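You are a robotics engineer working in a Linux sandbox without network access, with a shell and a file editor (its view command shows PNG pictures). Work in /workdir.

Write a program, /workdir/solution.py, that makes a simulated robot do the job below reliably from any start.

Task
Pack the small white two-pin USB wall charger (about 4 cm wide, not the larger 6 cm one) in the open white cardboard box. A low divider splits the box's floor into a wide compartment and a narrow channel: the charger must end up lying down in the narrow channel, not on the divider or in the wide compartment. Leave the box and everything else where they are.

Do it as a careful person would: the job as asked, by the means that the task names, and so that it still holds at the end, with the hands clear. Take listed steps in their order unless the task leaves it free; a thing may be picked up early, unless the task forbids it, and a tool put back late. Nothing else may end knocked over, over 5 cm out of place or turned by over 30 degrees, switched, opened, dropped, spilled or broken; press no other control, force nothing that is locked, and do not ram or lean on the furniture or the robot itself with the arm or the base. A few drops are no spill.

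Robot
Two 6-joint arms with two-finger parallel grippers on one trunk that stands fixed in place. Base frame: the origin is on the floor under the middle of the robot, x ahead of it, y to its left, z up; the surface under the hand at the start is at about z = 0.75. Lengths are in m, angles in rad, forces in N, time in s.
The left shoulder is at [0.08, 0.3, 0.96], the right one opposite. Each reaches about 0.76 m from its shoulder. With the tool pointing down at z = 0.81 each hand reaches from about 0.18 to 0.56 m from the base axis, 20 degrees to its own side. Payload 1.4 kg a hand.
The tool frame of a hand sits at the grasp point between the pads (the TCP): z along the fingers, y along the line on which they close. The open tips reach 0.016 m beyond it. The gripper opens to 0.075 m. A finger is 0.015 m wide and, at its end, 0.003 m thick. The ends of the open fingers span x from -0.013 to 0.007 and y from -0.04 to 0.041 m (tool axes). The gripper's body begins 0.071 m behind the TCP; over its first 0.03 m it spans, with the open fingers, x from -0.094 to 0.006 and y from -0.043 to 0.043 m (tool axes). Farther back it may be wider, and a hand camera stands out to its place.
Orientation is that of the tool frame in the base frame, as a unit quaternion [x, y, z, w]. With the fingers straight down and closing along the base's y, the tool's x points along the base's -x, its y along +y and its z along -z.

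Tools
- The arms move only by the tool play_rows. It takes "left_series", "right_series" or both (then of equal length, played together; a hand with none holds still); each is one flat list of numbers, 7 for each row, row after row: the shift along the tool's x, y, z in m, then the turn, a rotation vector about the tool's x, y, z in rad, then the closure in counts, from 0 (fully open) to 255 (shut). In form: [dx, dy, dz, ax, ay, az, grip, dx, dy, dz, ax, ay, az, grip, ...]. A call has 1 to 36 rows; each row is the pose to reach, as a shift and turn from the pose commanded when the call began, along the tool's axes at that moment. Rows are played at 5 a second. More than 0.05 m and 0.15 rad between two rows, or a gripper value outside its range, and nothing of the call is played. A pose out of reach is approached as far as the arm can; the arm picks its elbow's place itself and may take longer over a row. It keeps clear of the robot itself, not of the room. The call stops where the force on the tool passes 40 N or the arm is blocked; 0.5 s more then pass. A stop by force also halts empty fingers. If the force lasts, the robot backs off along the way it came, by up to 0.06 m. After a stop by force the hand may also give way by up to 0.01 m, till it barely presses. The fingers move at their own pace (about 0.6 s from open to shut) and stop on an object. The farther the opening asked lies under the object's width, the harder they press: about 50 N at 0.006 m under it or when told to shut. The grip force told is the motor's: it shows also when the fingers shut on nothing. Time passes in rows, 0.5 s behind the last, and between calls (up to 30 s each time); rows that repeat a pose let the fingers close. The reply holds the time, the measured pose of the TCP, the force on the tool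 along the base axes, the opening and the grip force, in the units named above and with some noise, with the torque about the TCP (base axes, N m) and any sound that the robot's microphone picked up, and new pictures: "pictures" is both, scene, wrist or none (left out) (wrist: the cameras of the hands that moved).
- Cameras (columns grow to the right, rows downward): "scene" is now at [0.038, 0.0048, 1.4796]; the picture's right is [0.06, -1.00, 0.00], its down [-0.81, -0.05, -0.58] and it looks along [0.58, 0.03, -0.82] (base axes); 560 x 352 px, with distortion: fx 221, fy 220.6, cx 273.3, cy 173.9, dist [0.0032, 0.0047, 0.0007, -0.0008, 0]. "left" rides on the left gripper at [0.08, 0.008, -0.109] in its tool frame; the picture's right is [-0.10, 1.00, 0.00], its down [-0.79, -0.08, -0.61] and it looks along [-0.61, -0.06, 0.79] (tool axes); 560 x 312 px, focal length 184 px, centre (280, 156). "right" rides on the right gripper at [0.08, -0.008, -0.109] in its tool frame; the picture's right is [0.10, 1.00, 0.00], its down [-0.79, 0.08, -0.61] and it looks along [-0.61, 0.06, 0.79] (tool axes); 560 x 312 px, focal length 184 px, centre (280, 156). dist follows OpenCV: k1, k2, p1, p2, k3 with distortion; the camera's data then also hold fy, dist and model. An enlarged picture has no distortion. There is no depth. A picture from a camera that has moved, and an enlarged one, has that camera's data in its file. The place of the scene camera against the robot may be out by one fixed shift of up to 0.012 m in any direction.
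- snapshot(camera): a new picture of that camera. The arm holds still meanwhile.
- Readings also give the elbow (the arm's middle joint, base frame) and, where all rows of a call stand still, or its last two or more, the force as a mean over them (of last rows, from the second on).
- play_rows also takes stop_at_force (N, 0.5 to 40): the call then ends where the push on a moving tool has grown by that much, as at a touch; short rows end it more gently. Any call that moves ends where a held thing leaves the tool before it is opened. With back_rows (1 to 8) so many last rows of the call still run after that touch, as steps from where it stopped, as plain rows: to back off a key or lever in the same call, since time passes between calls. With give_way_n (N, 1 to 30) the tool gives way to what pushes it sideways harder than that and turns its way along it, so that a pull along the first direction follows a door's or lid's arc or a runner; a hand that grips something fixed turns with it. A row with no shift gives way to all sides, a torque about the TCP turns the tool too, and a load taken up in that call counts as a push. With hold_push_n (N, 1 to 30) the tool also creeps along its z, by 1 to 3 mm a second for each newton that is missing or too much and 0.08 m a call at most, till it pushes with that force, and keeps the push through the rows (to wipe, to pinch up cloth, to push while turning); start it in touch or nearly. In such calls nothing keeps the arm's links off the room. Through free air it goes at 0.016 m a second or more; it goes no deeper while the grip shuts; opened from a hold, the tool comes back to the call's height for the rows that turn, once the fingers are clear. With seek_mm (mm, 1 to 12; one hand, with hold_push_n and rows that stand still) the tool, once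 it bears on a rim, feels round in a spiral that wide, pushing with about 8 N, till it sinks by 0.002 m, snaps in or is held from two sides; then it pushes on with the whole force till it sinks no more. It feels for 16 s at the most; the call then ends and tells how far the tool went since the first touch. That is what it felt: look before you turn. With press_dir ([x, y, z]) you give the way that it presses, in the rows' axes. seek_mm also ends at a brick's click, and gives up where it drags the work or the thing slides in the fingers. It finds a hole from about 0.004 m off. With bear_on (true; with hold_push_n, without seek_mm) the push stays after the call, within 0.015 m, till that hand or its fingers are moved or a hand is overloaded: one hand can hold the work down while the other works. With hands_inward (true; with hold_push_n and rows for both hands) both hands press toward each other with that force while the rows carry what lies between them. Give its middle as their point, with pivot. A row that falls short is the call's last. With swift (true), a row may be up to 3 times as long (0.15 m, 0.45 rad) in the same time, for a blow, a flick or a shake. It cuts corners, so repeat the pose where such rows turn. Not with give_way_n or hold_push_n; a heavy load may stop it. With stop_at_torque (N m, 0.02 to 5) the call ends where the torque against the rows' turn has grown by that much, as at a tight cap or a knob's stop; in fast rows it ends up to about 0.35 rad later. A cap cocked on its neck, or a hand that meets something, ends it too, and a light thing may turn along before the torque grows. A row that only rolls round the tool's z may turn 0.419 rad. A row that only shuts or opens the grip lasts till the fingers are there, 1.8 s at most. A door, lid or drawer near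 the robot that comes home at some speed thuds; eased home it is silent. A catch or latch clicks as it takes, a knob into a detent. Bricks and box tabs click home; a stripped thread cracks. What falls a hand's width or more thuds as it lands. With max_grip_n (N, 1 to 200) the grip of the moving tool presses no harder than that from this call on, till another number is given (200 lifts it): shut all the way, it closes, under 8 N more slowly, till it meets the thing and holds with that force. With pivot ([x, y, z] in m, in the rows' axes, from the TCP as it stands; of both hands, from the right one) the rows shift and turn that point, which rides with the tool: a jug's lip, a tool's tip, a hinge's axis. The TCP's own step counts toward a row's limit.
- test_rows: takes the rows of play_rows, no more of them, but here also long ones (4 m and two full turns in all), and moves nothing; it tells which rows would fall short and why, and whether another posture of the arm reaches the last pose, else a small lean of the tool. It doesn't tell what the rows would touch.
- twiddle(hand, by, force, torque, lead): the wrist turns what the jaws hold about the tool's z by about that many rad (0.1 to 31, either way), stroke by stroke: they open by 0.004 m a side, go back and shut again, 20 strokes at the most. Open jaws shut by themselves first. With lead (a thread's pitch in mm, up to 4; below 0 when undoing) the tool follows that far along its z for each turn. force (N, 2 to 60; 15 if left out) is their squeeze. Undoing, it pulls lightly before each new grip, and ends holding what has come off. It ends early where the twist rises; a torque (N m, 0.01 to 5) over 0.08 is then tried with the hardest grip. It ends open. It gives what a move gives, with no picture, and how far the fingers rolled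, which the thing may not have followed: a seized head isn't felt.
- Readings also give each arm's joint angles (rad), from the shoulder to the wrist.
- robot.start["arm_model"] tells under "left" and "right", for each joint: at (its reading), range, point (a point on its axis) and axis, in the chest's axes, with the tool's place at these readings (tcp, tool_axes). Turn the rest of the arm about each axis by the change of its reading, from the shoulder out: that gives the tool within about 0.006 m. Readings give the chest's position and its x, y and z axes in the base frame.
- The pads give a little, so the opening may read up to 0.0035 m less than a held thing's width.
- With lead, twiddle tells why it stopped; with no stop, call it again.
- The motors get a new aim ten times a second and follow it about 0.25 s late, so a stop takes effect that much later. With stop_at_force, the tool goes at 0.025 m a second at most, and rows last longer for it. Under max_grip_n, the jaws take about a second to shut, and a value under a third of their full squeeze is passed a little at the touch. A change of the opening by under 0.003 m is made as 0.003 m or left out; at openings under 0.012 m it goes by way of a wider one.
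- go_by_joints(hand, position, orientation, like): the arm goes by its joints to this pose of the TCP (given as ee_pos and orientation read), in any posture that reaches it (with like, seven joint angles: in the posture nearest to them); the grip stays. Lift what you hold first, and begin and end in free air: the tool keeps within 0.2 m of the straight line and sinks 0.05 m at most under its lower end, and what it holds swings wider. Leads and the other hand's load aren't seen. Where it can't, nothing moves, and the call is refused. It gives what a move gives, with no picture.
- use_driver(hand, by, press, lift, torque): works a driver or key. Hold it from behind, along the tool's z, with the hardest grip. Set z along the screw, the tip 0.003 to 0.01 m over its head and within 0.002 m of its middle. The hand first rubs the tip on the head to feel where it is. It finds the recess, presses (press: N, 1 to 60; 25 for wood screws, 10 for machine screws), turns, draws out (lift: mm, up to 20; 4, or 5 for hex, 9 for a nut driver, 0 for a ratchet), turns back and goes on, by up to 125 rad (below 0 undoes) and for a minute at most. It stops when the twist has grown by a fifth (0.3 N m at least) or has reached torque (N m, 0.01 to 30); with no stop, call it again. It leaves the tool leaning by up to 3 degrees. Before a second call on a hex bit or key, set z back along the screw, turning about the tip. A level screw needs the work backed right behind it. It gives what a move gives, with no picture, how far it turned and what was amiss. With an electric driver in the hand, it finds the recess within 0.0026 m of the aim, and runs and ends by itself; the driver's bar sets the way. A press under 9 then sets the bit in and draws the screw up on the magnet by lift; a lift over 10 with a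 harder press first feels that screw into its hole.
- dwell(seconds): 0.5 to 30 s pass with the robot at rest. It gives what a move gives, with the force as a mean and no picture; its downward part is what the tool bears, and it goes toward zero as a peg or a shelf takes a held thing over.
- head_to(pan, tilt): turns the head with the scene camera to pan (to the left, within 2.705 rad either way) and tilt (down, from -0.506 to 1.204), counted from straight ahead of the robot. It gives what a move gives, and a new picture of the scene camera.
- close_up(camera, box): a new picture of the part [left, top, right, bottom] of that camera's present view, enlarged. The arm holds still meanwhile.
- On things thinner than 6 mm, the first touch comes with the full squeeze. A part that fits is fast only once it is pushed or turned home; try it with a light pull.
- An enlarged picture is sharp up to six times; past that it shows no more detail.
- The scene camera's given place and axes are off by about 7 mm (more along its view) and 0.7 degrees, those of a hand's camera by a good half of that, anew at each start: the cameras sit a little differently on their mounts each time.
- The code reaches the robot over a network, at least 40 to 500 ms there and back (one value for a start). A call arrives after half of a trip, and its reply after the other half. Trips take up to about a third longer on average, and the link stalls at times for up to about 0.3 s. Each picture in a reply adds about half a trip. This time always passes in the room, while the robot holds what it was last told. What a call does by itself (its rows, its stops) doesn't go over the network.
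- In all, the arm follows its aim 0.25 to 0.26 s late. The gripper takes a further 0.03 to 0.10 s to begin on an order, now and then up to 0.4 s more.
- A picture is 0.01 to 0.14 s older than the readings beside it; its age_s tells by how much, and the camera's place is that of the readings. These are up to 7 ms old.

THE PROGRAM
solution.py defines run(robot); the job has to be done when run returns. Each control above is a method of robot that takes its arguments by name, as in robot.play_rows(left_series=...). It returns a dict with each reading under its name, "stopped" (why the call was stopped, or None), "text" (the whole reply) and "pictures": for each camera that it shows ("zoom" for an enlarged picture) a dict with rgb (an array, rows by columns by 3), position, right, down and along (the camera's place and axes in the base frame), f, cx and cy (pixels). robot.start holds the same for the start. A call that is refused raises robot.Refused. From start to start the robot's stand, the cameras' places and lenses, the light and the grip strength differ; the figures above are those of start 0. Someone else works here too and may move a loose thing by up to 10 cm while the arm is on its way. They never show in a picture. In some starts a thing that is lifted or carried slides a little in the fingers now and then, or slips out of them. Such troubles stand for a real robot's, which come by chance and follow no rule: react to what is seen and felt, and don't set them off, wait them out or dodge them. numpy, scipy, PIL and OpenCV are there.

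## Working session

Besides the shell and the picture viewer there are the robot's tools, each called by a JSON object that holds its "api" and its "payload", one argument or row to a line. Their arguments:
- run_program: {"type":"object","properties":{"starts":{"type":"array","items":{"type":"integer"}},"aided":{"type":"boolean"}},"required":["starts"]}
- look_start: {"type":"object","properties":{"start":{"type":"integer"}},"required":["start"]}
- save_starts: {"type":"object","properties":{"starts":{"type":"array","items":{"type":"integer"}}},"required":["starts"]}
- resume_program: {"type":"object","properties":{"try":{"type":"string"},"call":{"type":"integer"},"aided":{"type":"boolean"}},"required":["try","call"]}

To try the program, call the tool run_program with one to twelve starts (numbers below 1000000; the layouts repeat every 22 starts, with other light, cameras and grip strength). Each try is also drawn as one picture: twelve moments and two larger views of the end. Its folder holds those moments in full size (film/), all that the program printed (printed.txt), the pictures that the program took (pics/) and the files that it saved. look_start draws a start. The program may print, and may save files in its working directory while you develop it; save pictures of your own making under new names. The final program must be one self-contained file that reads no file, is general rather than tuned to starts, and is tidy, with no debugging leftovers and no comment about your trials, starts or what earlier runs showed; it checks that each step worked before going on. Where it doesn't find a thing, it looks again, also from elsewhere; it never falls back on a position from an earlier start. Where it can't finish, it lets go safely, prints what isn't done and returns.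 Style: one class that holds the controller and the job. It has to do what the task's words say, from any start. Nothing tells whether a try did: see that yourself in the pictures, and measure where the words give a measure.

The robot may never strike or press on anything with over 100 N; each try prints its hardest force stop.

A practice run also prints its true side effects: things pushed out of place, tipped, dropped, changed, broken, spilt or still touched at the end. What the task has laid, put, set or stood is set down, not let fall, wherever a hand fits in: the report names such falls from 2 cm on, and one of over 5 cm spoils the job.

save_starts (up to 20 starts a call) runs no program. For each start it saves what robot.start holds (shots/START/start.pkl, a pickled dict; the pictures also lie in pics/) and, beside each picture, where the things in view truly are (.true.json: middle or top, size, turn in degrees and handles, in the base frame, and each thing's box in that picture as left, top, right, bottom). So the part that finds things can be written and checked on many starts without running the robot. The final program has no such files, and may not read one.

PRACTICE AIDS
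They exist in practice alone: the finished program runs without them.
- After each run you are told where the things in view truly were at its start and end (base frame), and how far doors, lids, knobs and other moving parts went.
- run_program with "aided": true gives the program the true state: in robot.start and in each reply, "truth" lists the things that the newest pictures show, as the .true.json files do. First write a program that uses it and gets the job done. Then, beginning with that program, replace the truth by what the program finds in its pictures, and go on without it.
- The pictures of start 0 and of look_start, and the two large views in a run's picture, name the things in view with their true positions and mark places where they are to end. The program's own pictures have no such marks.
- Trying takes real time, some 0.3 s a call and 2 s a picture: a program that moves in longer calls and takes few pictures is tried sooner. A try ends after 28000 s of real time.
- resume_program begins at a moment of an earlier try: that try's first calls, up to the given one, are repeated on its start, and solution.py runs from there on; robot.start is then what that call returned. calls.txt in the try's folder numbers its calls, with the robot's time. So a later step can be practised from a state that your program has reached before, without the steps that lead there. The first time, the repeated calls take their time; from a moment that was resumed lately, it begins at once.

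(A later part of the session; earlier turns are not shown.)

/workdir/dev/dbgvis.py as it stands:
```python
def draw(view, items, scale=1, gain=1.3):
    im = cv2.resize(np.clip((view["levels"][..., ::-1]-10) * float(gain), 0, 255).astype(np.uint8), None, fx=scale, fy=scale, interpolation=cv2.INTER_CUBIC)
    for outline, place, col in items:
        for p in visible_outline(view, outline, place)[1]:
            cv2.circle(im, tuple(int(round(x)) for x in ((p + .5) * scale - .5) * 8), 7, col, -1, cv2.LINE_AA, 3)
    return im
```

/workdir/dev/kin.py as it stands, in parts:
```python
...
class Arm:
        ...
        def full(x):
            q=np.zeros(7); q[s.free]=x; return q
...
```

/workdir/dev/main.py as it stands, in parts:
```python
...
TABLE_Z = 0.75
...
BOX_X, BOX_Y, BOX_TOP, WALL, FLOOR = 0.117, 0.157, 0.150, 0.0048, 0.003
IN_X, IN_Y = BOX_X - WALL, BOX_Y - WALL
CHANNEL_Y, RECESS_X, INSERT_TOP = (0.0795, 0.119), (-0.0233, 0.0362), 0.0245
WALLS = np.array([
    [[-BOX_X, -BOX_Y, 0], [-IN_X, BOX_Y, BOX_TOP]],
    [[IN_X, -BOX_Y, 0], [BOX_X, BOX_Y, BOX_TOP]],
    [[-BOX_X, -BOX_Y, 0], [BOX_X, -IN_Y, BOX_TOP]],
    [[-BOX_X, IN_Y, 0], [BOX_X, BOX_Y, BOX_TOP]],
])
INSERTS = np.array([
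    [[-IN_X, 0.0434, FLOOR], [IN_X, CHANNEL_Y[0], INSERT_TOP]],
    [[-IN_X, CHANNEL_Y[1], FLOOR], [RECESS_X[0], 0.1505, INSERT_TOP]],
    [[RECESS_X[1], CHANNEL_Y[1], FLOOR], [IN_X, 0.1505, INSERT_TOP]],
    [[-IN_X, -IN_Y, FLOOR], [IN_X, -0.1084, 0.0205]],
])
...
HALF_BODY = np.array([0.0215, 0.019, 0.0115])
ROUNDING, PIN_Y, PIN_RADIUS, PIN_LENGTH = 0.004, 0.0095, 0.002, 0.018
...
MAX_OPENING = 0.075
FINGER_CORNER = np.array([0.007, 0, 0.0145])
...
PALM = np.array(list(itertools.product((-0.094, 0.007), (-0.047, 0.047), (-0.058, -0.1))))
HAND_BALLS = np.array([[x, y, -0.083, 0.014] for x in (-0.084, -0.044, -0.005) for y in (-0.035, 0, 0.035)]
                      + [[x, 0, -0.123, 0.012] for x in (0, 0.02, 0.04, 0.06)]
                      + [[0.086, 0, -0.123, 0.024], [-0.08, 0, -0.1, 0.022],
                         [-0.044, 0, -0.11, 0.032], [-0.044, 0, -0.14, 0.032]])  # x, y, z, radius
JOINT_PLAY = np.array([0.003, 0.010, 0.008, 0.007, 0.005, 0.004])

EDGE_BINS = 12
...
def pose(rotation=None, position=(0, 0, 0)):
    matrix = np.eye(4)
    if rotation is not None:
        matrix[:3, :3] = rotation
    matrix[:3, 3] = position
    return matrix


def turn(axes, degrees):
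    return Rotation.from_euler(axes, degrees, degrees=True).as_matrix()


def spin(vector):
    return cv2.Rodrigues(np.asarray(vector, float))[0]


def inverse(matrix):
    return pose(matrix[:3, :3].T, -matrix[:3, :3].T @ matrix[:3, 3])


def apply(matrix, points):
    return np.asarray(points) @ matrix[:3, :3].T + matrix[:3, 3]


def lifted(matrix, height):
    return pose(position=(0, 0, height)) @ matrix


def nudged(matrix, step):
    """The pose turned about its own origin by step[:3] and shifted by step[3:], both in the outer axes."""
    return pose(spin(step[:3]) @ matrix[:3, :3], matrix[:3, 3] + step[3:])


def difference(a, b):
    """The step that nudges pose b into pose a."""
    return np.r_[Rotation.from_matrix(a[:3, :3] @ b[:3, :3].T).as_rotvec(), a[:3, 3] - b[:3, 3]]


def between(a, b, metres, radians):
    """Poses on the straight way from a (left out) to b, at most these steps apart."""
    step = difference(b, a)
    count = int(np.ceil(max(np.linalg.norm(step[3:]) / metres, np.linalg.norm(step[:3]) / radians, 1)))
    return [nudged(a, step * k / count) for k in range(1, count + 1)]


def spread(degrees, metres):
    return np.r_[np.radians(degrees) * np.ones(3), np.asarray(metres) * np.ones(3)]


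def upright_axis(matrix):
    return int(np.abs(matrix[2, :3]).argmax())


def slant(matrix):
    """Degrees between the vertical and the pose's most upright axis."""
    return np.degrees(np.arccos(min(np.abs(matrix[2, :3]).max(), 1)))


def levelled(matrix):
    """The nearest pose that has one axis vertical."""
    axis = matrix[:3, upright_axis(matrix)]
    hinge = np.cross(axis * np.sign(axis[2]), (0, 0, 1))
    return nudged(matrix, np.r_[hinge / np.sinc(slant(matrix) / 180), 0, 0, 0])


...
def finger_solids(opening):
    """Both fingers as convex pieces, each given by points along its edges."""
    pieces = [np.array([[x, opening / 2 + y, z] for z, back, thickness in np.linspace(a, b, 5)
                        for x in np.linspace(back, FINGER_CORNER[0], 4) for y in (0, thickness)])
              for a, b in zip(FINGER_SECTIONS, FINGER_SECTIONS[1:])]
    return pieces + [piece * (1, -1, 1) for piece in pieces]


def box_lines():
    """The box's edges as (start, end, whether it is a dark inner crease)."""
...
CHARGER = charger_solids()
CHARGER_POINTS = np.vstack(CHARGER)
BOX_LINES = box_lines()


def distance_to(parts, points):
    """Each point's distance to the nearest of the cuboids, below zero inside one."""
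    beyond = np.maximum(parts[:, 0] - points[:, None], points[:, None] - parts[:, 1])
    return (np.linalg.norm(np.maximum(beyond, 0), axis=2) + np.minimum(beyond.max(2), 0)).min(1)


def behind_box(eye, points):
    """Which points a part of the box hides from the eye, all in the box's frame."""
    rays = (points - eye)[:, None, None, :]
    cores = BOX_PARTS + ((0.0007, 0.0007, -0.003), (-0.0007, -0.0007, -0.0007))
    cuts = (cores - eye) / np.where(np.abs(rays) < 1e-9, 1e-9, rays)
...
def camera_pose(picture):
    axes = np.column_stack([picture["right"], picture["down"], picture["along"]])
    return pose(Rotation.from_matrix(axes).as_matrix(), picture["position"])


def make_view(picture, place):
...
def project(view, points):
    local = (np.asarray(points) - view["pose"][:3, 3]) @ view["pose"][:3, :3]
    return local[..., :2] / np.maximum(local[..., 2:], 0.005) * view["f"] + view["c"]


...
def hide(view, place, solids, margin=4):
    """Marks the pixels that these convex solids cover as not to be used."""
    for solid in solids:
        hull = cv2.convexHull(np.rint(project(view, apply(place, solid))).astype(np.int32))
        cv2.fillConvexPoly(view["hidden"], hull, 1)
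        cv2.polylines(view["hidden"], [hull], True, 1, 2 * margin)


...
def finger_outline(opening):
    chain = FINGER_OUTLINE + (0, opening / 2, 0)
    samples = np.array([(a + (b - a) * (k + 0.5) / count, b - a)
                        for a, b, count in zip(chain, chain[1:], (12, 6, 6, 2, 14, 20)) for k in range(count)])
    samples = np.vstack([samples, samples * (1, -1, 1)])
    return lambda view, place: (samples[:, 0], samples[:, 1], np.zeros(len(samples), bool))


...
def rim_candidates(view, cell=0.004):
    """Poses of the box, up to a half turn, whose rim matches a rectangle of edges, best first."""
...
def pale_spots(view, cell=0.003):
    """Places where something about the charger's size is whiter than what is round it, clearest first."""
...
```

```bash
cd /workdir && cp dev/main.py dev/part1.py && cat > dev/part2.py <<'EOF'


# ---------------------------------------------------------------- the job

class ChargerPacker:
    """Controls one arm and does the job. A step that fails raises RuntimeError and the job starts over."""

    ATTEMPTS = 10

    def __init__(self, robot):
        self.robot = robot
        self.readings = robot.start
        self.head_fix = None  # corrects the scene camera's given pose
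        self.box = None
        self.side = None  # the working arm
        self.home = None
        self.aim = None  # the tool pose last commanded
        self.closure = 0
        self.leads = np.array([-JOINT_PLAY, JOINT_PLAY])  # how far a falling or rising joint must be aimed past its goal
        self.skew = np.eye(3)  # turns the tool's orientation as read into the true one
        self.eye = None  # the hand camera's pose in the tool frame
        self.held = None  # the charger's pose in the tool frame while it is gripped

    def run(self):
        done = False
        for _ in range(self.ATTEMPTS):
            try:
                done = self.attempt()
            except (RuntimeError, self.robot.Refused) as trouble:
                print(f"Starting over: {trouble}")
            if done:
                break
        try:
            self.stand_clear()
        except (RuntimeError, self.robot.Refused) as trouble:
            print(f"The hand could not be drawn back: {trouble}")
        print("The charger lies in the narrow channel." if done
              else "Not done: the charger was not seen lying in the narrow channel.")

    def attempt(self):
        self.stand_clear()
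        self.find_box()
        if self.side is None:
            self.choose_arm()
        charger = self.find_charger()
        if self.is_packed(charger):
            return True
        grip = self.choose_grip(charger, for_packing=True)
        if grip is None:
            raise RuntimeError("no grip")
        self.pick(charger, grip)
        return self.is_packed(self.pack())

    # ------------------------------------------------------------ the arm's geometry

    def reading(self, side=None):
        side = side or self.side
        return pose(Rotation.from_quat(self.readings[f"{side}_orientation"]).as_matrix(),
                    self.readings[f"{side}_ee_pos"])

    def joints(self, side=None):
        return np.delete(self.readings[f"{side or self.side}_joint angles"], 2)

    @property
    def tool(self):
        reading = self.reading()
        return pose(self.skew @ reading[:3, :3], reading[:3, 3])

    @property
    def opening(self):
        return self.readings[f"{self.side}_width"]

    def chain(self, joints, side=None):
        """The tool's pose as it would be read at these joint angles, and the joints' places and axes."""
        model = self.robot.start["arm_model"][side or self.side]
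        frame = pose(np.transpose(self.readings["chest axes"]), self.readings["chest position"])
        pivots, axes = [], []
        for angle, k in zip(joints, (0, 1, 3, 4, 5, 6)):
            point, axis = np.array(model["point"][k]), np.array(model["axis"][k])
            pivots.append(apply(frame, point))
            axes.append(frame[:3, :3] @ axis)
            rotation = spin(axis * (angle - model["at"][k]))
            frame = frame @ pose(rotation, point - rotation @ point)
        u, _, vt = np.linalg.svd(np.transpose(model["tool_axes"]))
        return frame @ pose(u @ vt, model["tcp"]), np.array(pivots), np.array(axes)

    def solve(self, target, seed=None, spare=0.0):
        """Joint angles for a true tool pose, or None. With spare at 1 they leave room for corrections."""
        wanted = pose(self.skew.T @ target[:3, :3], target[:3, 3])
        low, high = np.delete(self.robot.start["arm_model"][self.side]["range"], 2, axis=0).T
        low[2] = STRAIGHT_ELBOW + 0.05 + 0.25 * spare
        joints = self.joints() if seed is None else seed
        for _ in range(30):
            place, pivots, axes = self.chain(joints)
            error = difference(wanted, place)
            if np.abs(error).max() < 2e-5:
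                return joints
            slopes = np.vstack([axes.T, np.cross(axes, place[:3, 3] - pivots).T])
            step = np.linalg.solve(slopes.T @ slopes + 1e-6 * np.eye(6), slopes.T @ error)
            joints = np.clip(joints + step * min(1, 0.5 / np.abs(step).max()), low + 0.08 * spare, high - 0.08 * spare)
        return None

    def arm_balls(self, joints, side=None):
        """Balls (x, y, z, radius) that cover an arm from the shoulder to the gripper's body."""
        place, pivots, _ = self.chain(joints, side)
        if side is None:
            place[:3, :3] = self.skew @ place[:3, :3]
        links = np.vstack([np.linspace(pivots[1], pivots[2], 7), np.linspace(pivots[2], pivots[3], 7), pivots[4:]])
        return np.vstack([np.column_stack([links, np.full(len(links), 0.042)]),
                          np.column_stack([apply(place, HAND_BALLS[:, :3]), HAND_BALLS[:, 3]])])

    def clearance(self, places, opening=None, held=None, spare=1.0):
        """The least room that arm, hand and load have over these tool poses; -1 if one is out of reach."""
        tips = np.vstack(finger_solids(self.opening if opening is None else opening))
        if held is not None:
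            tips = np.vstack([tips, apply(held, CHARGER_POINTS[::3])])
        idle_side = "left" if self.side == "right" else "right"
        idle = self.arm_balls(self.joints(idle_side), idle_side)
        joints, least = None, np.inf
        for place in places:
            joints = self.solve(place, joints, spare)
            if joints is None:
                return -1.0
            balls = np.vstack([self.arm_balls(joints), np.column_stack([apply(place, tips), np.zeros(len(tips))])])
            in_box = apply(inverse(self.box), balls[:, :3])
            low = np.minimum(distance_to(INSERTS, in_box), in_box[:, 2]) + LOW_ALLOWANCE
            other = (np.linalg.norm(balls[:, None, :3] - idle[:, :3], axis=2) - idle[:, 3]).min(1) - 0.04
            least = min(least, (np.min([distance_to(WALLS, in_box), low, other], axis=0) - balls[:, 3]).min())
        return least

    def over_box(self, point):
        return bool(np.all(np.abs(apply(inverse(self.box), point)[:2]) < (BOX_X, BOX_Y)))

    def overhead(self, place, opening=None, held=None):
        """A pose above the box's rim with a free straight way down to this one, or None."""
        outward = place[:3, 3] - self.chain(self.joints())[1][0]
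        inward = (self.box[:3, 3] - place[:3, 3]) * (1, 1, 0)
        aside = inward / max(np.linalg.norm(inward), 0.03) * (1 if self.over_box(place[:3, 3]) else -1)
        rise = (0, 0, max(self.box[2, 3] + BOX_TOP + 0.055 - place[2, 3], 0))
        needed = min(0.012, self.clearance([place], opening, held, spare=0) - 0.003)
        for lean, shift, way in itertools.product(range(0, 35, 5), (0.02, 0, 0.05), (outward * (1, 0, 0), outward)):
            hinge = np.cross(way, (0, 0, 1))
            above = nudged(place, np.r_[hinge / np.linalg.norm(hinge) * np.radians(lean), rise + shift * aside])
            if (self.solve(above, spare=0.8) is not None
                    and self.clearance(between(place, above, 0.02, 0.1), opening, held, spare=0) >= max(needed, -0.02)):
                return above
        return None

    # ------------------------------------------------------------ moving

    def play(self, aims):
        """Commands these tool poses one after the other, with the present closure."""
        rows = [row for a, b in zip([self.aim] + aims, aims) for row in between(a, b, 0.048, 0.135)]
        for first in range(0, len(rows), 30):
            chunk = rows[first:first + 30]
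            steps = [difference(inverse(self.aim) @ row, np.eye(4)) for row in chunk]
            series = [float(value) for step in steps for value in (*step[3:], *step[:3], self.closure)]
            self.readings = self.robot.play_rows(**{f"{self.side}_series": series})
            self.aim = chunk[-1]
            if self.held is not None and self.opening < 0.015:
                self.held = None
            if self.readings["stopped"]:
                self.aim = self.reading()
                raise RuntimeError(f"the arm stopped ({self.readings['stopped']})")

    def move(self, stops, pace=0.034, touching=False):
        """Moves the tool straight through these true poses, aiming each joint past its friction."""
        path = [place for a, b in zip([self.tool] + stops, stops) for place in between(a, b, pace, 0.11)]
        last = difference(([self.tool] + path)[-2], path[-1])
        if np.linalg.norm(last[3:]) > 0.012:
            path.insert(-1, nudged(path[-1], 0.3 * last))
        joints, aims = self.solve(self.tool, spare=-0.5), []
        for place in path:
            before, joints = joints, self.solve(place, joints)
            if before is None or joints is None:
                raise RuntimeError("a pose is out of reach")
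            rising = np.clip(0.5 + (joints - before) / 0.004, 0, 1)
            shares = np.array([1 - rising, rising])
            aims.append(self.chain(joints + (shares * self.leads).sum(0))[0])
        self.play(aims)
        if np.linalg.norm(difference(path[-1], self.tool)[3:]) > 0.025:
            raise RuntimeError("the arm fell short of its goal")
        reached = self.solve(self.tool)
        if not touching and reached is not None:
            self.leads = np.clip(self.leads + 0.6 * shares * (joints - reached), -0.04, 0.04)

    def settle(self, goal, tolerance=0.0012):
        """Moves gently to a nearby pose and corrects until the readings agree with it."""
        for _ in range(4):
            self.move([goal], pace=0.012)
            if np.linalg.norm(difference(goal, self.tool)[3:]) < tolerance:
                break

    def travel(self, goal):
        """Goes to a pose, over the box's rim where the straight way is not free."""
        start = self.tool
        needed = min(0.025, self.clearance([start, goal], held=self.held, spare=0) - 0.003)
        up, over = self.overhead(start, held=self.held), self.overhead(goal, held=self.held)
        for stops in ([goal], [up, goal], [over, goal], [up, over, goal]):
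            if any(stop is None for stop in stops):
                continue
            crossing = between(up if stops[0] is up else start, over if len(stops) > 1 and stops[-2] is over else goal, 0.02, 0.1)
            room = [self.clearance([place], held=self.held, spare=0.2) for place in crossing]
            ends = np.minimum(np.arange(len(room)), np.arange(len(room))[::-1])
            if np.all(room >= np.clip(needed + 0.004 * ends, -0.02, 0.018)):
                return self.move(stops)
        raise RuntimeError("there is no free way for the hand")

    def set_opening(self, opening):
        self.closure = round(255 * (1 - min(opening, MAX_OPENING) / MAX_OPENING))
        self.play([self.aim, self.aim])

    def stand_clear(self):
        if self.side is None:
            return
        if np.linalg.norm(difference(self.home, self.tool)[3:]) > 0.02:
            self.travel(self.home)
        if self.closure:
            self.set_opening(MAX_OPENING)

    # ------------------------------------------------------------ looking

    def view_of(self, camera, picture):
        """A picture made ready for fitting, with the robot's own parts masked."""
        if camera == "scene":
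            view = make_view(picture, (np.eye(4) if self.head_fix is None else self.head_fix) @ camera_pose(picture))
            for side in ("left", "right"):
                hide(view, self.reading(side), finger_solids(self.readings[f"{side}_width"]))
                for *centre, radius in self.arm_balls(self.joints(side), side):
                    hide(view, pose(view["pose"][:3, :3], centre), [(radius + 0.015) * CIRCLE])
        else:
            view = make_view(picture, self.tool @ self.eye)
            hide(view, self.tool, finger_solids(self.opening) + [PALM])
        view["box"] = self.box
        return view

    def snapshot(self, camera):
        return self.view_of(camera, self.robot.snapshot(camera=camera)["pictures"][camera])

    def close_up(self, camera, centre, radius):
        """An enlarged view of the ball round this point."""
        wide = self.view_of(camera, self.scene if camera == "scene" else self.robot.start["pictures"][camera])
        size = np.array(wide["hidden"].shape[::-1])
        depth = max(apply(inverse(wide["pose"]), centre)[2], 0.05)
        half = size / 2 * np.clip(2 * radius * wide["f"][1] / depth / size[1], 1 / 6, 1)
        middle = np.clip(project(wide, centre), half, size - half)
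        frame = [int(round(value)) for value in (*(middle - half), *(middle + half))]
        return self.view_of(camera, self.robot.close_up(camera=camera, box=frame)["pictures"]["zoom"])

    def turn_head(self, pan, tilt):
        self.readings = self.robot.head_to(pan=pan, tilt=tilt)
        self.scene = self.readings["pictures"]["scene"]
        return self.view_of("scene", self.scene)

    def find_box(self):
        """Locates the box with the scene camera. That it stands level on the table corrects the camera's pose."""
        for pan, tilt in HEAD_TURNS:
            for rim in rim_candidates(self.turn_head(pan, tilt)):
                view = self.close_up("scene", lifted(rim, BOX_TOP / 2)[:3, 3], 0.19)
                fits = [fit_pose(view, box_outline, rim @ pose(turn("z", yaw)), spread((1, 1, 2), 0.01))
                        for yaw in (0, 180)]
                seen, share = max(fits, key=lambda fit: fit[1])
                if share > 0.75:
                    self.box = lifted(levelled(seen), TABLE_Z - seen[2, 3])
                    self.head_fix = self.box @ inverse(seen) @ view["pose"] @ inverse(camera_pose(self.scene))
                    return
        raise RuntimeError("the box was not found")

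    def choose_arm(self):
        """Takes the arm that reaches into the channel, and locates its camera by the fingers' outline."""
        for self.side in sorted(("left", "right"), key=lambda side: apply(inverse(self.box), self.reading(side)[:3, 3])[1]):
            if self.packing_turn(inverse(grip_pose(np.eye(4), 0, 1, PACKING_TILTS[0]))) is not None:
                break
        else:
            self.side = None
            raise RuntimeError("neither arm reaches the channel")
        self.aim = self.reading()
        self.home = pose(position=(-0.06, 0, 0)) @ self.aim
        picture = self.robot.start["pictures"][self.side]
        given = inverse(self.aim) @ camera_pose(picture)
        tool, share = fit_pose(make_view(picture, np.eye(4)), finger_outline(self.opening), inverse(given),
                               spread(0.25, (0.003, 0.003, 0.005)), pivot=np.zeros(3))
        self.eye = inverse(tool) if share > 0.6 else given

    def recognise(self, camera, spot):
        """The charger's pose if an enlarged picture shows it at this spot, else None."""
        view = self.close_up(camera, spot, 0.06)
        best, best_share = None, 0.0
        for posture, height in POSTURES:
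            for yaw in range(0, 360, 45):
                guess = pose(turn("z", yaw) @ posture, (*spot[:2], TABLE_Z + height))
                place, share = fit_pose(view, charger_outline, guess, spread((1, 1, 18), (0.006, 0.006, 0.002)), count=500)
                if share > best_share:
                    best, best_share = place, share
            if best_share > 0.8:
                break
        return best if best_share > 0.72 else None

    def find_charger(self):
        for pan, tilt in HEAD_TURNS:
            spots = [spot for spot in pale_spots(self.turn_head(pan, tilt)) if self.within_reach(spot)]
            for spot in spots[:4]:
                charger = self.recognise("scene", spot)
                if charger is not None:
                    return charger
        raise RuntimeError("the charger was not found")

    def within_reach(self, point):
        return point[0] > 0.18 and np.linalg.norm(point - self.chain(self.joints())[1][1]) < 0.74

    def correct_skew(self, seen, true_rotation):
        """Takes the turn between a seen pose and its known orientation as the tool's; gives the corrected pose."""
        before = self.tool
        self.skew = true_rotation @ seen[:3, :3].T @ self.skew
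        return self.tool @ inverse(before) @ seen

    def sight_box(self, sigma):
        """Locates the box against the hand with the hand's camera."""
        view = self.snapshot(self.side)
        if self.held is not None:
            hide(view, self.tool @ self.held, CHARGER)
        seen, share = fit_pose(view, box_outline, self.box, sigma, pivot=self.tool[:3, 3])
        if share < 0.7:
            raise RuntimeError("the box is not where it was")
        self.box = self.correct_skew(seen, self.box[:3, :3])

    def sight_charger(self, guess, sigma):
        """Locates the charger near the guess with the hand's camera."""
        view = self.close_up(self.side, guess[:3, 3], 0.06)
        for widening in (1, 3):
            seen, share = fit_pose(view, charger_outline, guess, sigma * widening)
            if share > 0.65:
                return seen
        raise RuntimeError("the charger is not where it was")

    def sight_load(self):
        if self.held is None:
            raise RuntimeError("the charger has left the fingers")
        self.held = inverse(self.tool) @ self.sight_charger(self.tool @ self.held, spread(4, 0.003))

    def is_packed(self, charger):
        """Whether the charger lies flat on the box's floor with its middle in the channel."""
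        inside = inverse(self.box) @ charger
        x, y, z = apply(inside, (PIN_LENGTH / 2, 0, 0))
        return (upright_axis(inside) == 2 and slant(inside) < 8 and abs(x) < IN_X
                and abs(y - np.mean(CHANNEL_Y)) < 0.009 and z < FLOOR + HALF_BODY[2] + 0.004)

    # ------------------------------------------------------------ handling the charger

    def choose_grip(self, charger, for_packing):
        for tilt, sign in itertools.product(PACKING_TILTS, (1, -1)):
            grip = grip_pose(charger, 0, sign, tilt)
            grasp = charger @ grip
            if self.clearance([grasp, lifted(grasp, HOVER)], 0.06) > 0.009:
                return grip
        return None

    def pick(self, charger, grip):
        """Closes in on the charger step by step, looking again at each, grips it and lifts it a little."""
        width = 2 * HALF_BODY[np.abs(grip[:3, 1]).argmax()]
        self.travel(lifted(charger @ grip, HOVER))
        charger = self.sight_charger(charger, spread(3.5, 0.009))
        charger = self.correct_skew(charger, levelled(charger)[:3, :3])
        self.closure = round(255 * (1 - (width + 0.016) / MAX_OPENING))
        for height, tolerance in ((0.022, 0.003), (0, 0.002)):
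            for _ in range(4):
                self.settle(lifted(levelled(charger) @ grip, height))
                charger = self.sight_charger(levelled(charger), spread(1.5, 0.003))
                miss = difference(lifted(levelled(charger) @ grip, height), self.tool)
                if np.linalg.norm(miss[3:]) < tolerance and abs(miss[2]) < np.radians(2.5):
                    break
            if np.linalg.norm(miss[3:]) > 2 * tolerance:
                raise RuntimeError("the fingers did not line up with the charger")
        self.set_opening(0)
        if abs(self.opening - width) > 0.006:
            self.set_opening(width + 0.016)
            raise RuntimeError("the fingers missed the charger")
        self.held = inverse(self.tool) @ charger
        self.move([lifted(self.tool, 0.015)], pace=0.008)
        self.sight_load()

    def packing_pose(self, held, rotation, height, gap):
        """The tool pose that holds the charger at the recess, this high over the floor and this far from the divider."""
        body = CHARGER[0] @ rotation.T
        position = (np.mean(RECESS_X), CHANNEL_Y[0] + gap - body[:, 1].min(), FLOOR + height - body[:, 2].min())
        return self.box @ pose(rotation, position) @ inverse(held)

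    def packing_turn(self, held):
        """The flattest turn of the charger, in the box's frame, at which the hand can set it into the channel."""
        flat = max((turn("xz", angles) for angles in itertools.product((0, 180), repeat=2)),
                   key=lambda rotation: (rotation @ held[2, :3]) @ (0, 1, -1))
        ahead = np.sign(self.box[0, 0])
        for roll, pitch in itertools.product((0, 7, -7, 14, -14), range(0, 21, 3)):
            rotation = turn("xy", (roll, -ahead * pitch)) @ flat
            places = [self.packing_pose(held, rotation, height, LOWERING_GAP) for height in (0, 0.035)]
            if self.clearance(places, 0.056) > 0.011:
                return rotation
        return None

    def pack(self):
        """Lowers the held charger into the channel, lets go and gives the pose in which it is then seen."""
        rotation = self.packing_turn(self.held)
        if rotation is None:
            raise RuntimeError("the charger sits badly in the fingers")
        entry = self.overhead(self.packing_pose(self.held, rotation, 0.035, LOWERING_GAP), held=self.held)
        self.travel(entry)
        self.sight_box(spread(3, 0.012))
        low = self.packing_pose(self.held, rotation, 0.035, LOWERING_GAP)
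        entry = self.overhead(low, held=self.held)
        self.move([entry, nudged(low, 0.3 * difference(entry, low))], pace=0.025)
        self.sight_box(spread(1.5, 0.005))
        self.sight_load()
        for height, gap, tolerance in ((0.030, LOWERING_GAP, 0.002), (0.008, LOWERING_GAP, 0.003), (0.0005, 0.001, 0.002)):
            for _ in range(4):
                self.settle(self.packing_pose(self.held, rotation, height, gap))
                self.sight_box(spread(1, 0.003))
                self.sight_load()
                miss = np.linalg.norm(difference(self.packing_pose(self.held, rotation, height, gap) @ self.held,
                                                 self.tool @ self.held)[3:])
                if miss < tolerance:
                    break
            if miss > 0.006:
                raise RuntimeError("the charger did not go down into the channel")
        charger, self.held = self.tool @ self.held, None
        self.set_opening(self.opening + 0.014)
        self.move([lifted(self.tool, 0.02), nudged(self.tool, 0.4 * difference(entry, self.tool))], pace=0.012)
        self.sight_box(spread(1.5, 0.005))
        return self.sight_charger(levelled(charger), spread(3, 0.003))


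def run(robot):
    ChargerPacker(robot).run()
EOF
python3 - <<'EOF'
s=open('/workdir/dev/part1.py').read()
s=s.replace('''JOINT_PLAY = np.array([0.003, 0.010, 0.008, 0.007, 0.005, 0.004])
''','''JOINT_PLAY = np.array([0.003, 0.010, 0.008, 0.007, 0.005, 0.004])  # how far friction leaves each joint behind
STRAIGHT_ELBOW = 0.24

PACKING_TILTS = (40, 45)  # leaning the fingers this far keeps the gripper's body off the wall behind the channel
HOVER = 0.06
LOWERING_GAP = 0.0045  # from the divider; leaves the pins as much room on the other side
LOW_ALLOWANCE = 0.008  # the hand may come this much nearer to table and inserts than to walls
HEAD_TURNS = ((0.0, 0.95), (0.5, 1.0), (-0.5, 1.0))
''')
s=s.replace('''BOX_LINES = box_lines()
''','''BOX_LINES = box_lines()
CIRCLE = np.array([(np.cos(a), np.sin(a), 0) for a in np.arange(12) * np.pi / 6])
POSTURES = ((np.eye(3), HALF_BODY[2]), (turn("x", 90), HALF_BODY[1]), (turn("y", -90), HALF_BODY[0]))


def grip_pose(charger, across, sign, tilt):
    """The tool's pose in the charger's frame for a grip from above that closes along one of the charger's axes."""
    up = upright_axis(charger)
    down, closing = -np.eye(3)[up] * np.sign(charger[2, up]), np.eye(3)[across] * sign
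    rotation = np.column_stack([np.cross(closing, down), closing, down]) @ turn("y", -tilt)
    depth = 0.0015 if across == 0 else 0.006  # between the pins there is room for the very tip only
    return pose(rotation, down * depth - rotation @ FINGER_CORNER)
''')
open('/workdir/dev/part1.py','w').write(s)
EOF
cat > dev/debug.py <<'EOF'


import pickle, time as _time
np.set_printoptions(precision=1, suppress=True, linewidth=200)
_LOG = open('dbg.txt', 'w'); _N = [0]; _FITS = []; _P = [None]; _TR = {}
def _log(*a): print(*a, file=_LOG, flush=True)
_fit = fit_pose
def _fmt(d): return '%s%s' % (np.degrees(d[:3]), d[3:] * 1e3)
def fit_pose(view, outline, guess, sigma, pivot=None, count=1200):
    place, share = _fit(view, outline, guess, sigma, pivot, count)
    name = outline.__name__[:3].strip('<')
    if 'id' not in view:
        _N[0] += 1; view['id'] = _N[0]; view['best'] = {}
    if share > view['best'].get(name, -1):
        view['best'][name] = share
        im = draw(view, [(outline, place, (0, 0, 255))]); cv2.putText(im, '%.2f' % share, (500, 16), 0, .5, (0, 255, 255))
        cv2.imwrite('fit%03d_%s.jpg' % (view['id'], name), im)
        _FITS[:] = [f for f in _FITS if (f['id'], f['name']) != (view['id'], name)]
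        _FITS.append(dict(id=view['id'], name=name, png=cv2.imencode('.png', (view['levels'] - 10).astype(np.uint8))[1], hid=cv2.imencode('.png', view['hidden'])[1], pose=view['pose'], f=view['f'], c=view['c'], box=view.get('box'), guess=guess, sigma=sigma, pivot=pivot, place=place, share=share, truth=dict(_TR)))
    if count >= 1200:
        extra = ''
        if name == 'cha':
            r = inverse(view['box']) @ place
            extra = 'inbox %s %s' % (r[:3, 3] * 1e3, Rotation.from_matrix(r[:3, :3]).as_euler('xyz', degrees=True)) + _truth()
        _log('  fit', view['id'], name, '%.2f' % share, _fmt(difference(place, guess)), extra)
    return place, share
def _truth():
    if 'small USB charger' not in _TR: return ''
    c, b = _TR['small USB charger'], _TR['white box']
    P = pose(turn('z', c['yaw'] - 90) @ turn('y', 90 - c['tilt']), c['centre']) @ pose(None, [-.009, 0, 0])
    r = inverse(pose(turn('z', b['yaw'] + 90), np.subtract(b['centre'], (0, 0, .075)))) @ P
    return ' TRUE %s yaw %.0f tilt %d z%s' % (r[:3, 3] * 1e3, c['yaw'] - b['yaw'], c['tilt'], c['foot_top_z'])
class _Robot:
    def __init__(s, r): s.r = r; s.start = r.start; s.Refused = r.Refused; s.note(r.start)
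    def note(s, o):
        for t in o.get('truth') or []: _TR[t['name']] = t
    def __getattr__(s, n):
        def f(**k):
            o = getattr(s.r, n)(**k); s.note(o)
            if n == 'play_rows':
                h = _P[0].side
                snd = [l for l in o['text'].split('\n') if 'sound' in l or 'heard' in l or 'thud' in l or 'short' in l]
                _log('t%.1f' % o['time_s'], 'rows', len(k[h + '_series']) // 7, np.array(o[h + '_ee_pos']) * 1e3, 'F', o[h + '_contact_force'], 'w', o[h + '_width'], o[h + '_finger_force'], o['stopped'] or '', snd or '')
            return o
        return f
def _wrap(name):
    f = getattr(ChargerPacker, name)
    def g(self, *a, **k):
        t = _time.process_time()
        if name != 'move': _log('>', name)
        try: r = f(self, *a, **k)
        except Exception as e: _log('!!', name, repr(e)); raise
        if name == 'move': _log('    miss', _fmt(difference(self.tool, a[0][-1])))
        elif _time.process_time() - t > 4: _log('<', name, 'cpu %.1f' % (_time.process_time() - t))
        return r
    setattr(ChargerPacker, name, g)
for _n in ('move', 'travel', 'pick', 'pack', 'find_box', 'find_charger', 'stand_clear', 'choose_grip', 'lay_on_table', 'topple'):
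    if hasattr(ChargerPacker, _n): _wrap(_n)
def run(robot):
    _P[0] = ChargerPacker(_Robot(robot))
    try:
        if '_setup' in globals(): _setup(_P[0])
        _P[0].run()
    finally: pickle.dump(_FITS, open('fits.pkl', 'wb'))
EOF
cat > dev/build.sh <<'EOF'
#!/bin/bash
cd /workdir; cat dev/part1.py dev/part2.py > dev/main.py
if [ "$1" = debug ]; then cat dev/main.py dev/dbgvis.py dev/debug.py $2 > solution.py; else cp dev/main.py solution.py; fi
python3 -m py_compile solution.py
EOF
chmod +x dev/build.sh; dev/build.sh debug
```

```text
(no output)
```

{"api": "run_program", "payload": {
  "starts": [2],
  "aided": true
}}

```text
start 2: the program crashed; ended at 6 s after 4 calls; force stops 0; side effects: none; picture: runs/007_start2/film.png
truly, at the start (base frame, m): small USB charger middle [0.331, 0.0, 0.761], turned -90.0 degrees; narrow box compartment top [0.567, -0.001, 0.753], turned -93.0 degrees; white box middle [0.562, -0.1, 0.825], turned -93.0 degrees; thick USB cable middle [0.67, 0.116, 0.759]; cotton bud sachet middle [0.783, -0.231, 0.762], turned -34.0 degrees; battery charger plug middle [0.739, 0.099, 0.755], turned 100.0 degrees; battery charger cord middle [0.771, 0.152, 0.761]
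truly, at the end (base frame, m): small USB charger middle [0.331, 0.0, 0.761], turned -90.0 degrees; narrow box compartment top [0.567, -0.001, 0.753], turned -93.0 degrees; white box middle [0.562, -0.1, 0.825], turned -93.0 degrees; thick USB cable middle [0.67, 0.116, 0.759]; cotton bud sachet middle [0.783, -0.231, 0.762], turned -34.0 degrees; battery charger plug middle [0.739, 0.099, 0.755], turned 100.0 degrees; battery charger cord middle [0.771, 0.152, 0.761]
Traceback (most recent call last):
  File "solution.py", line 953, in run
    _P[0].run()
    ~~~~~~~~~^^
  File "solution.py", line 480, in run
    done = self.attempt()
  File "solution.py", line 500, in attempt
    grip = self.choose_grip(charger, for_packing=True)
  File "solution.py", line 941, in g
    try: r = f(self, *a, **k)
             ~^^^^^^^^^^^^^^^
  File "solution.py", line 806, in choose_grip
    if self.clearance([grasp, lifted(grasp, HOVER)], 0.06) > 0.009:
       ~~~~~~~~~~~~~~^^^^^^^^^^^^^^^^^^^^^^^^^^^^^^^^^^^^^
  File "solution.py", line 573, in clearance
    joints = self.solve(place, joints, spare)
  File "solution.py", line 547, in solve
    error = difference(wanted, place)
  File "solution.py", line 100, in difference
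    return np.r_[Rotation.from_matrix(a[:3, :3] @ b[:3, :3].T).as_rotvec(), a[:3, 3] - b[:3, 3]]
                 ~~~~~~~~~~~~~~~~~~~~^^^^^^^^^^^^^^^^^^^^^^^^^
  File "scipy/spatial/transform/_rotation.pyx", line 1143, in scipy.spatial.transform._rotation.Rotation.from_matrix
ValueError: Non-positive determinant (left-handed or null coordinate frame) in rotation matrix 0: [[0.  0.  0. ]
 [0.  0.  0. ]
 [0.6 1.2 0.2]].
```

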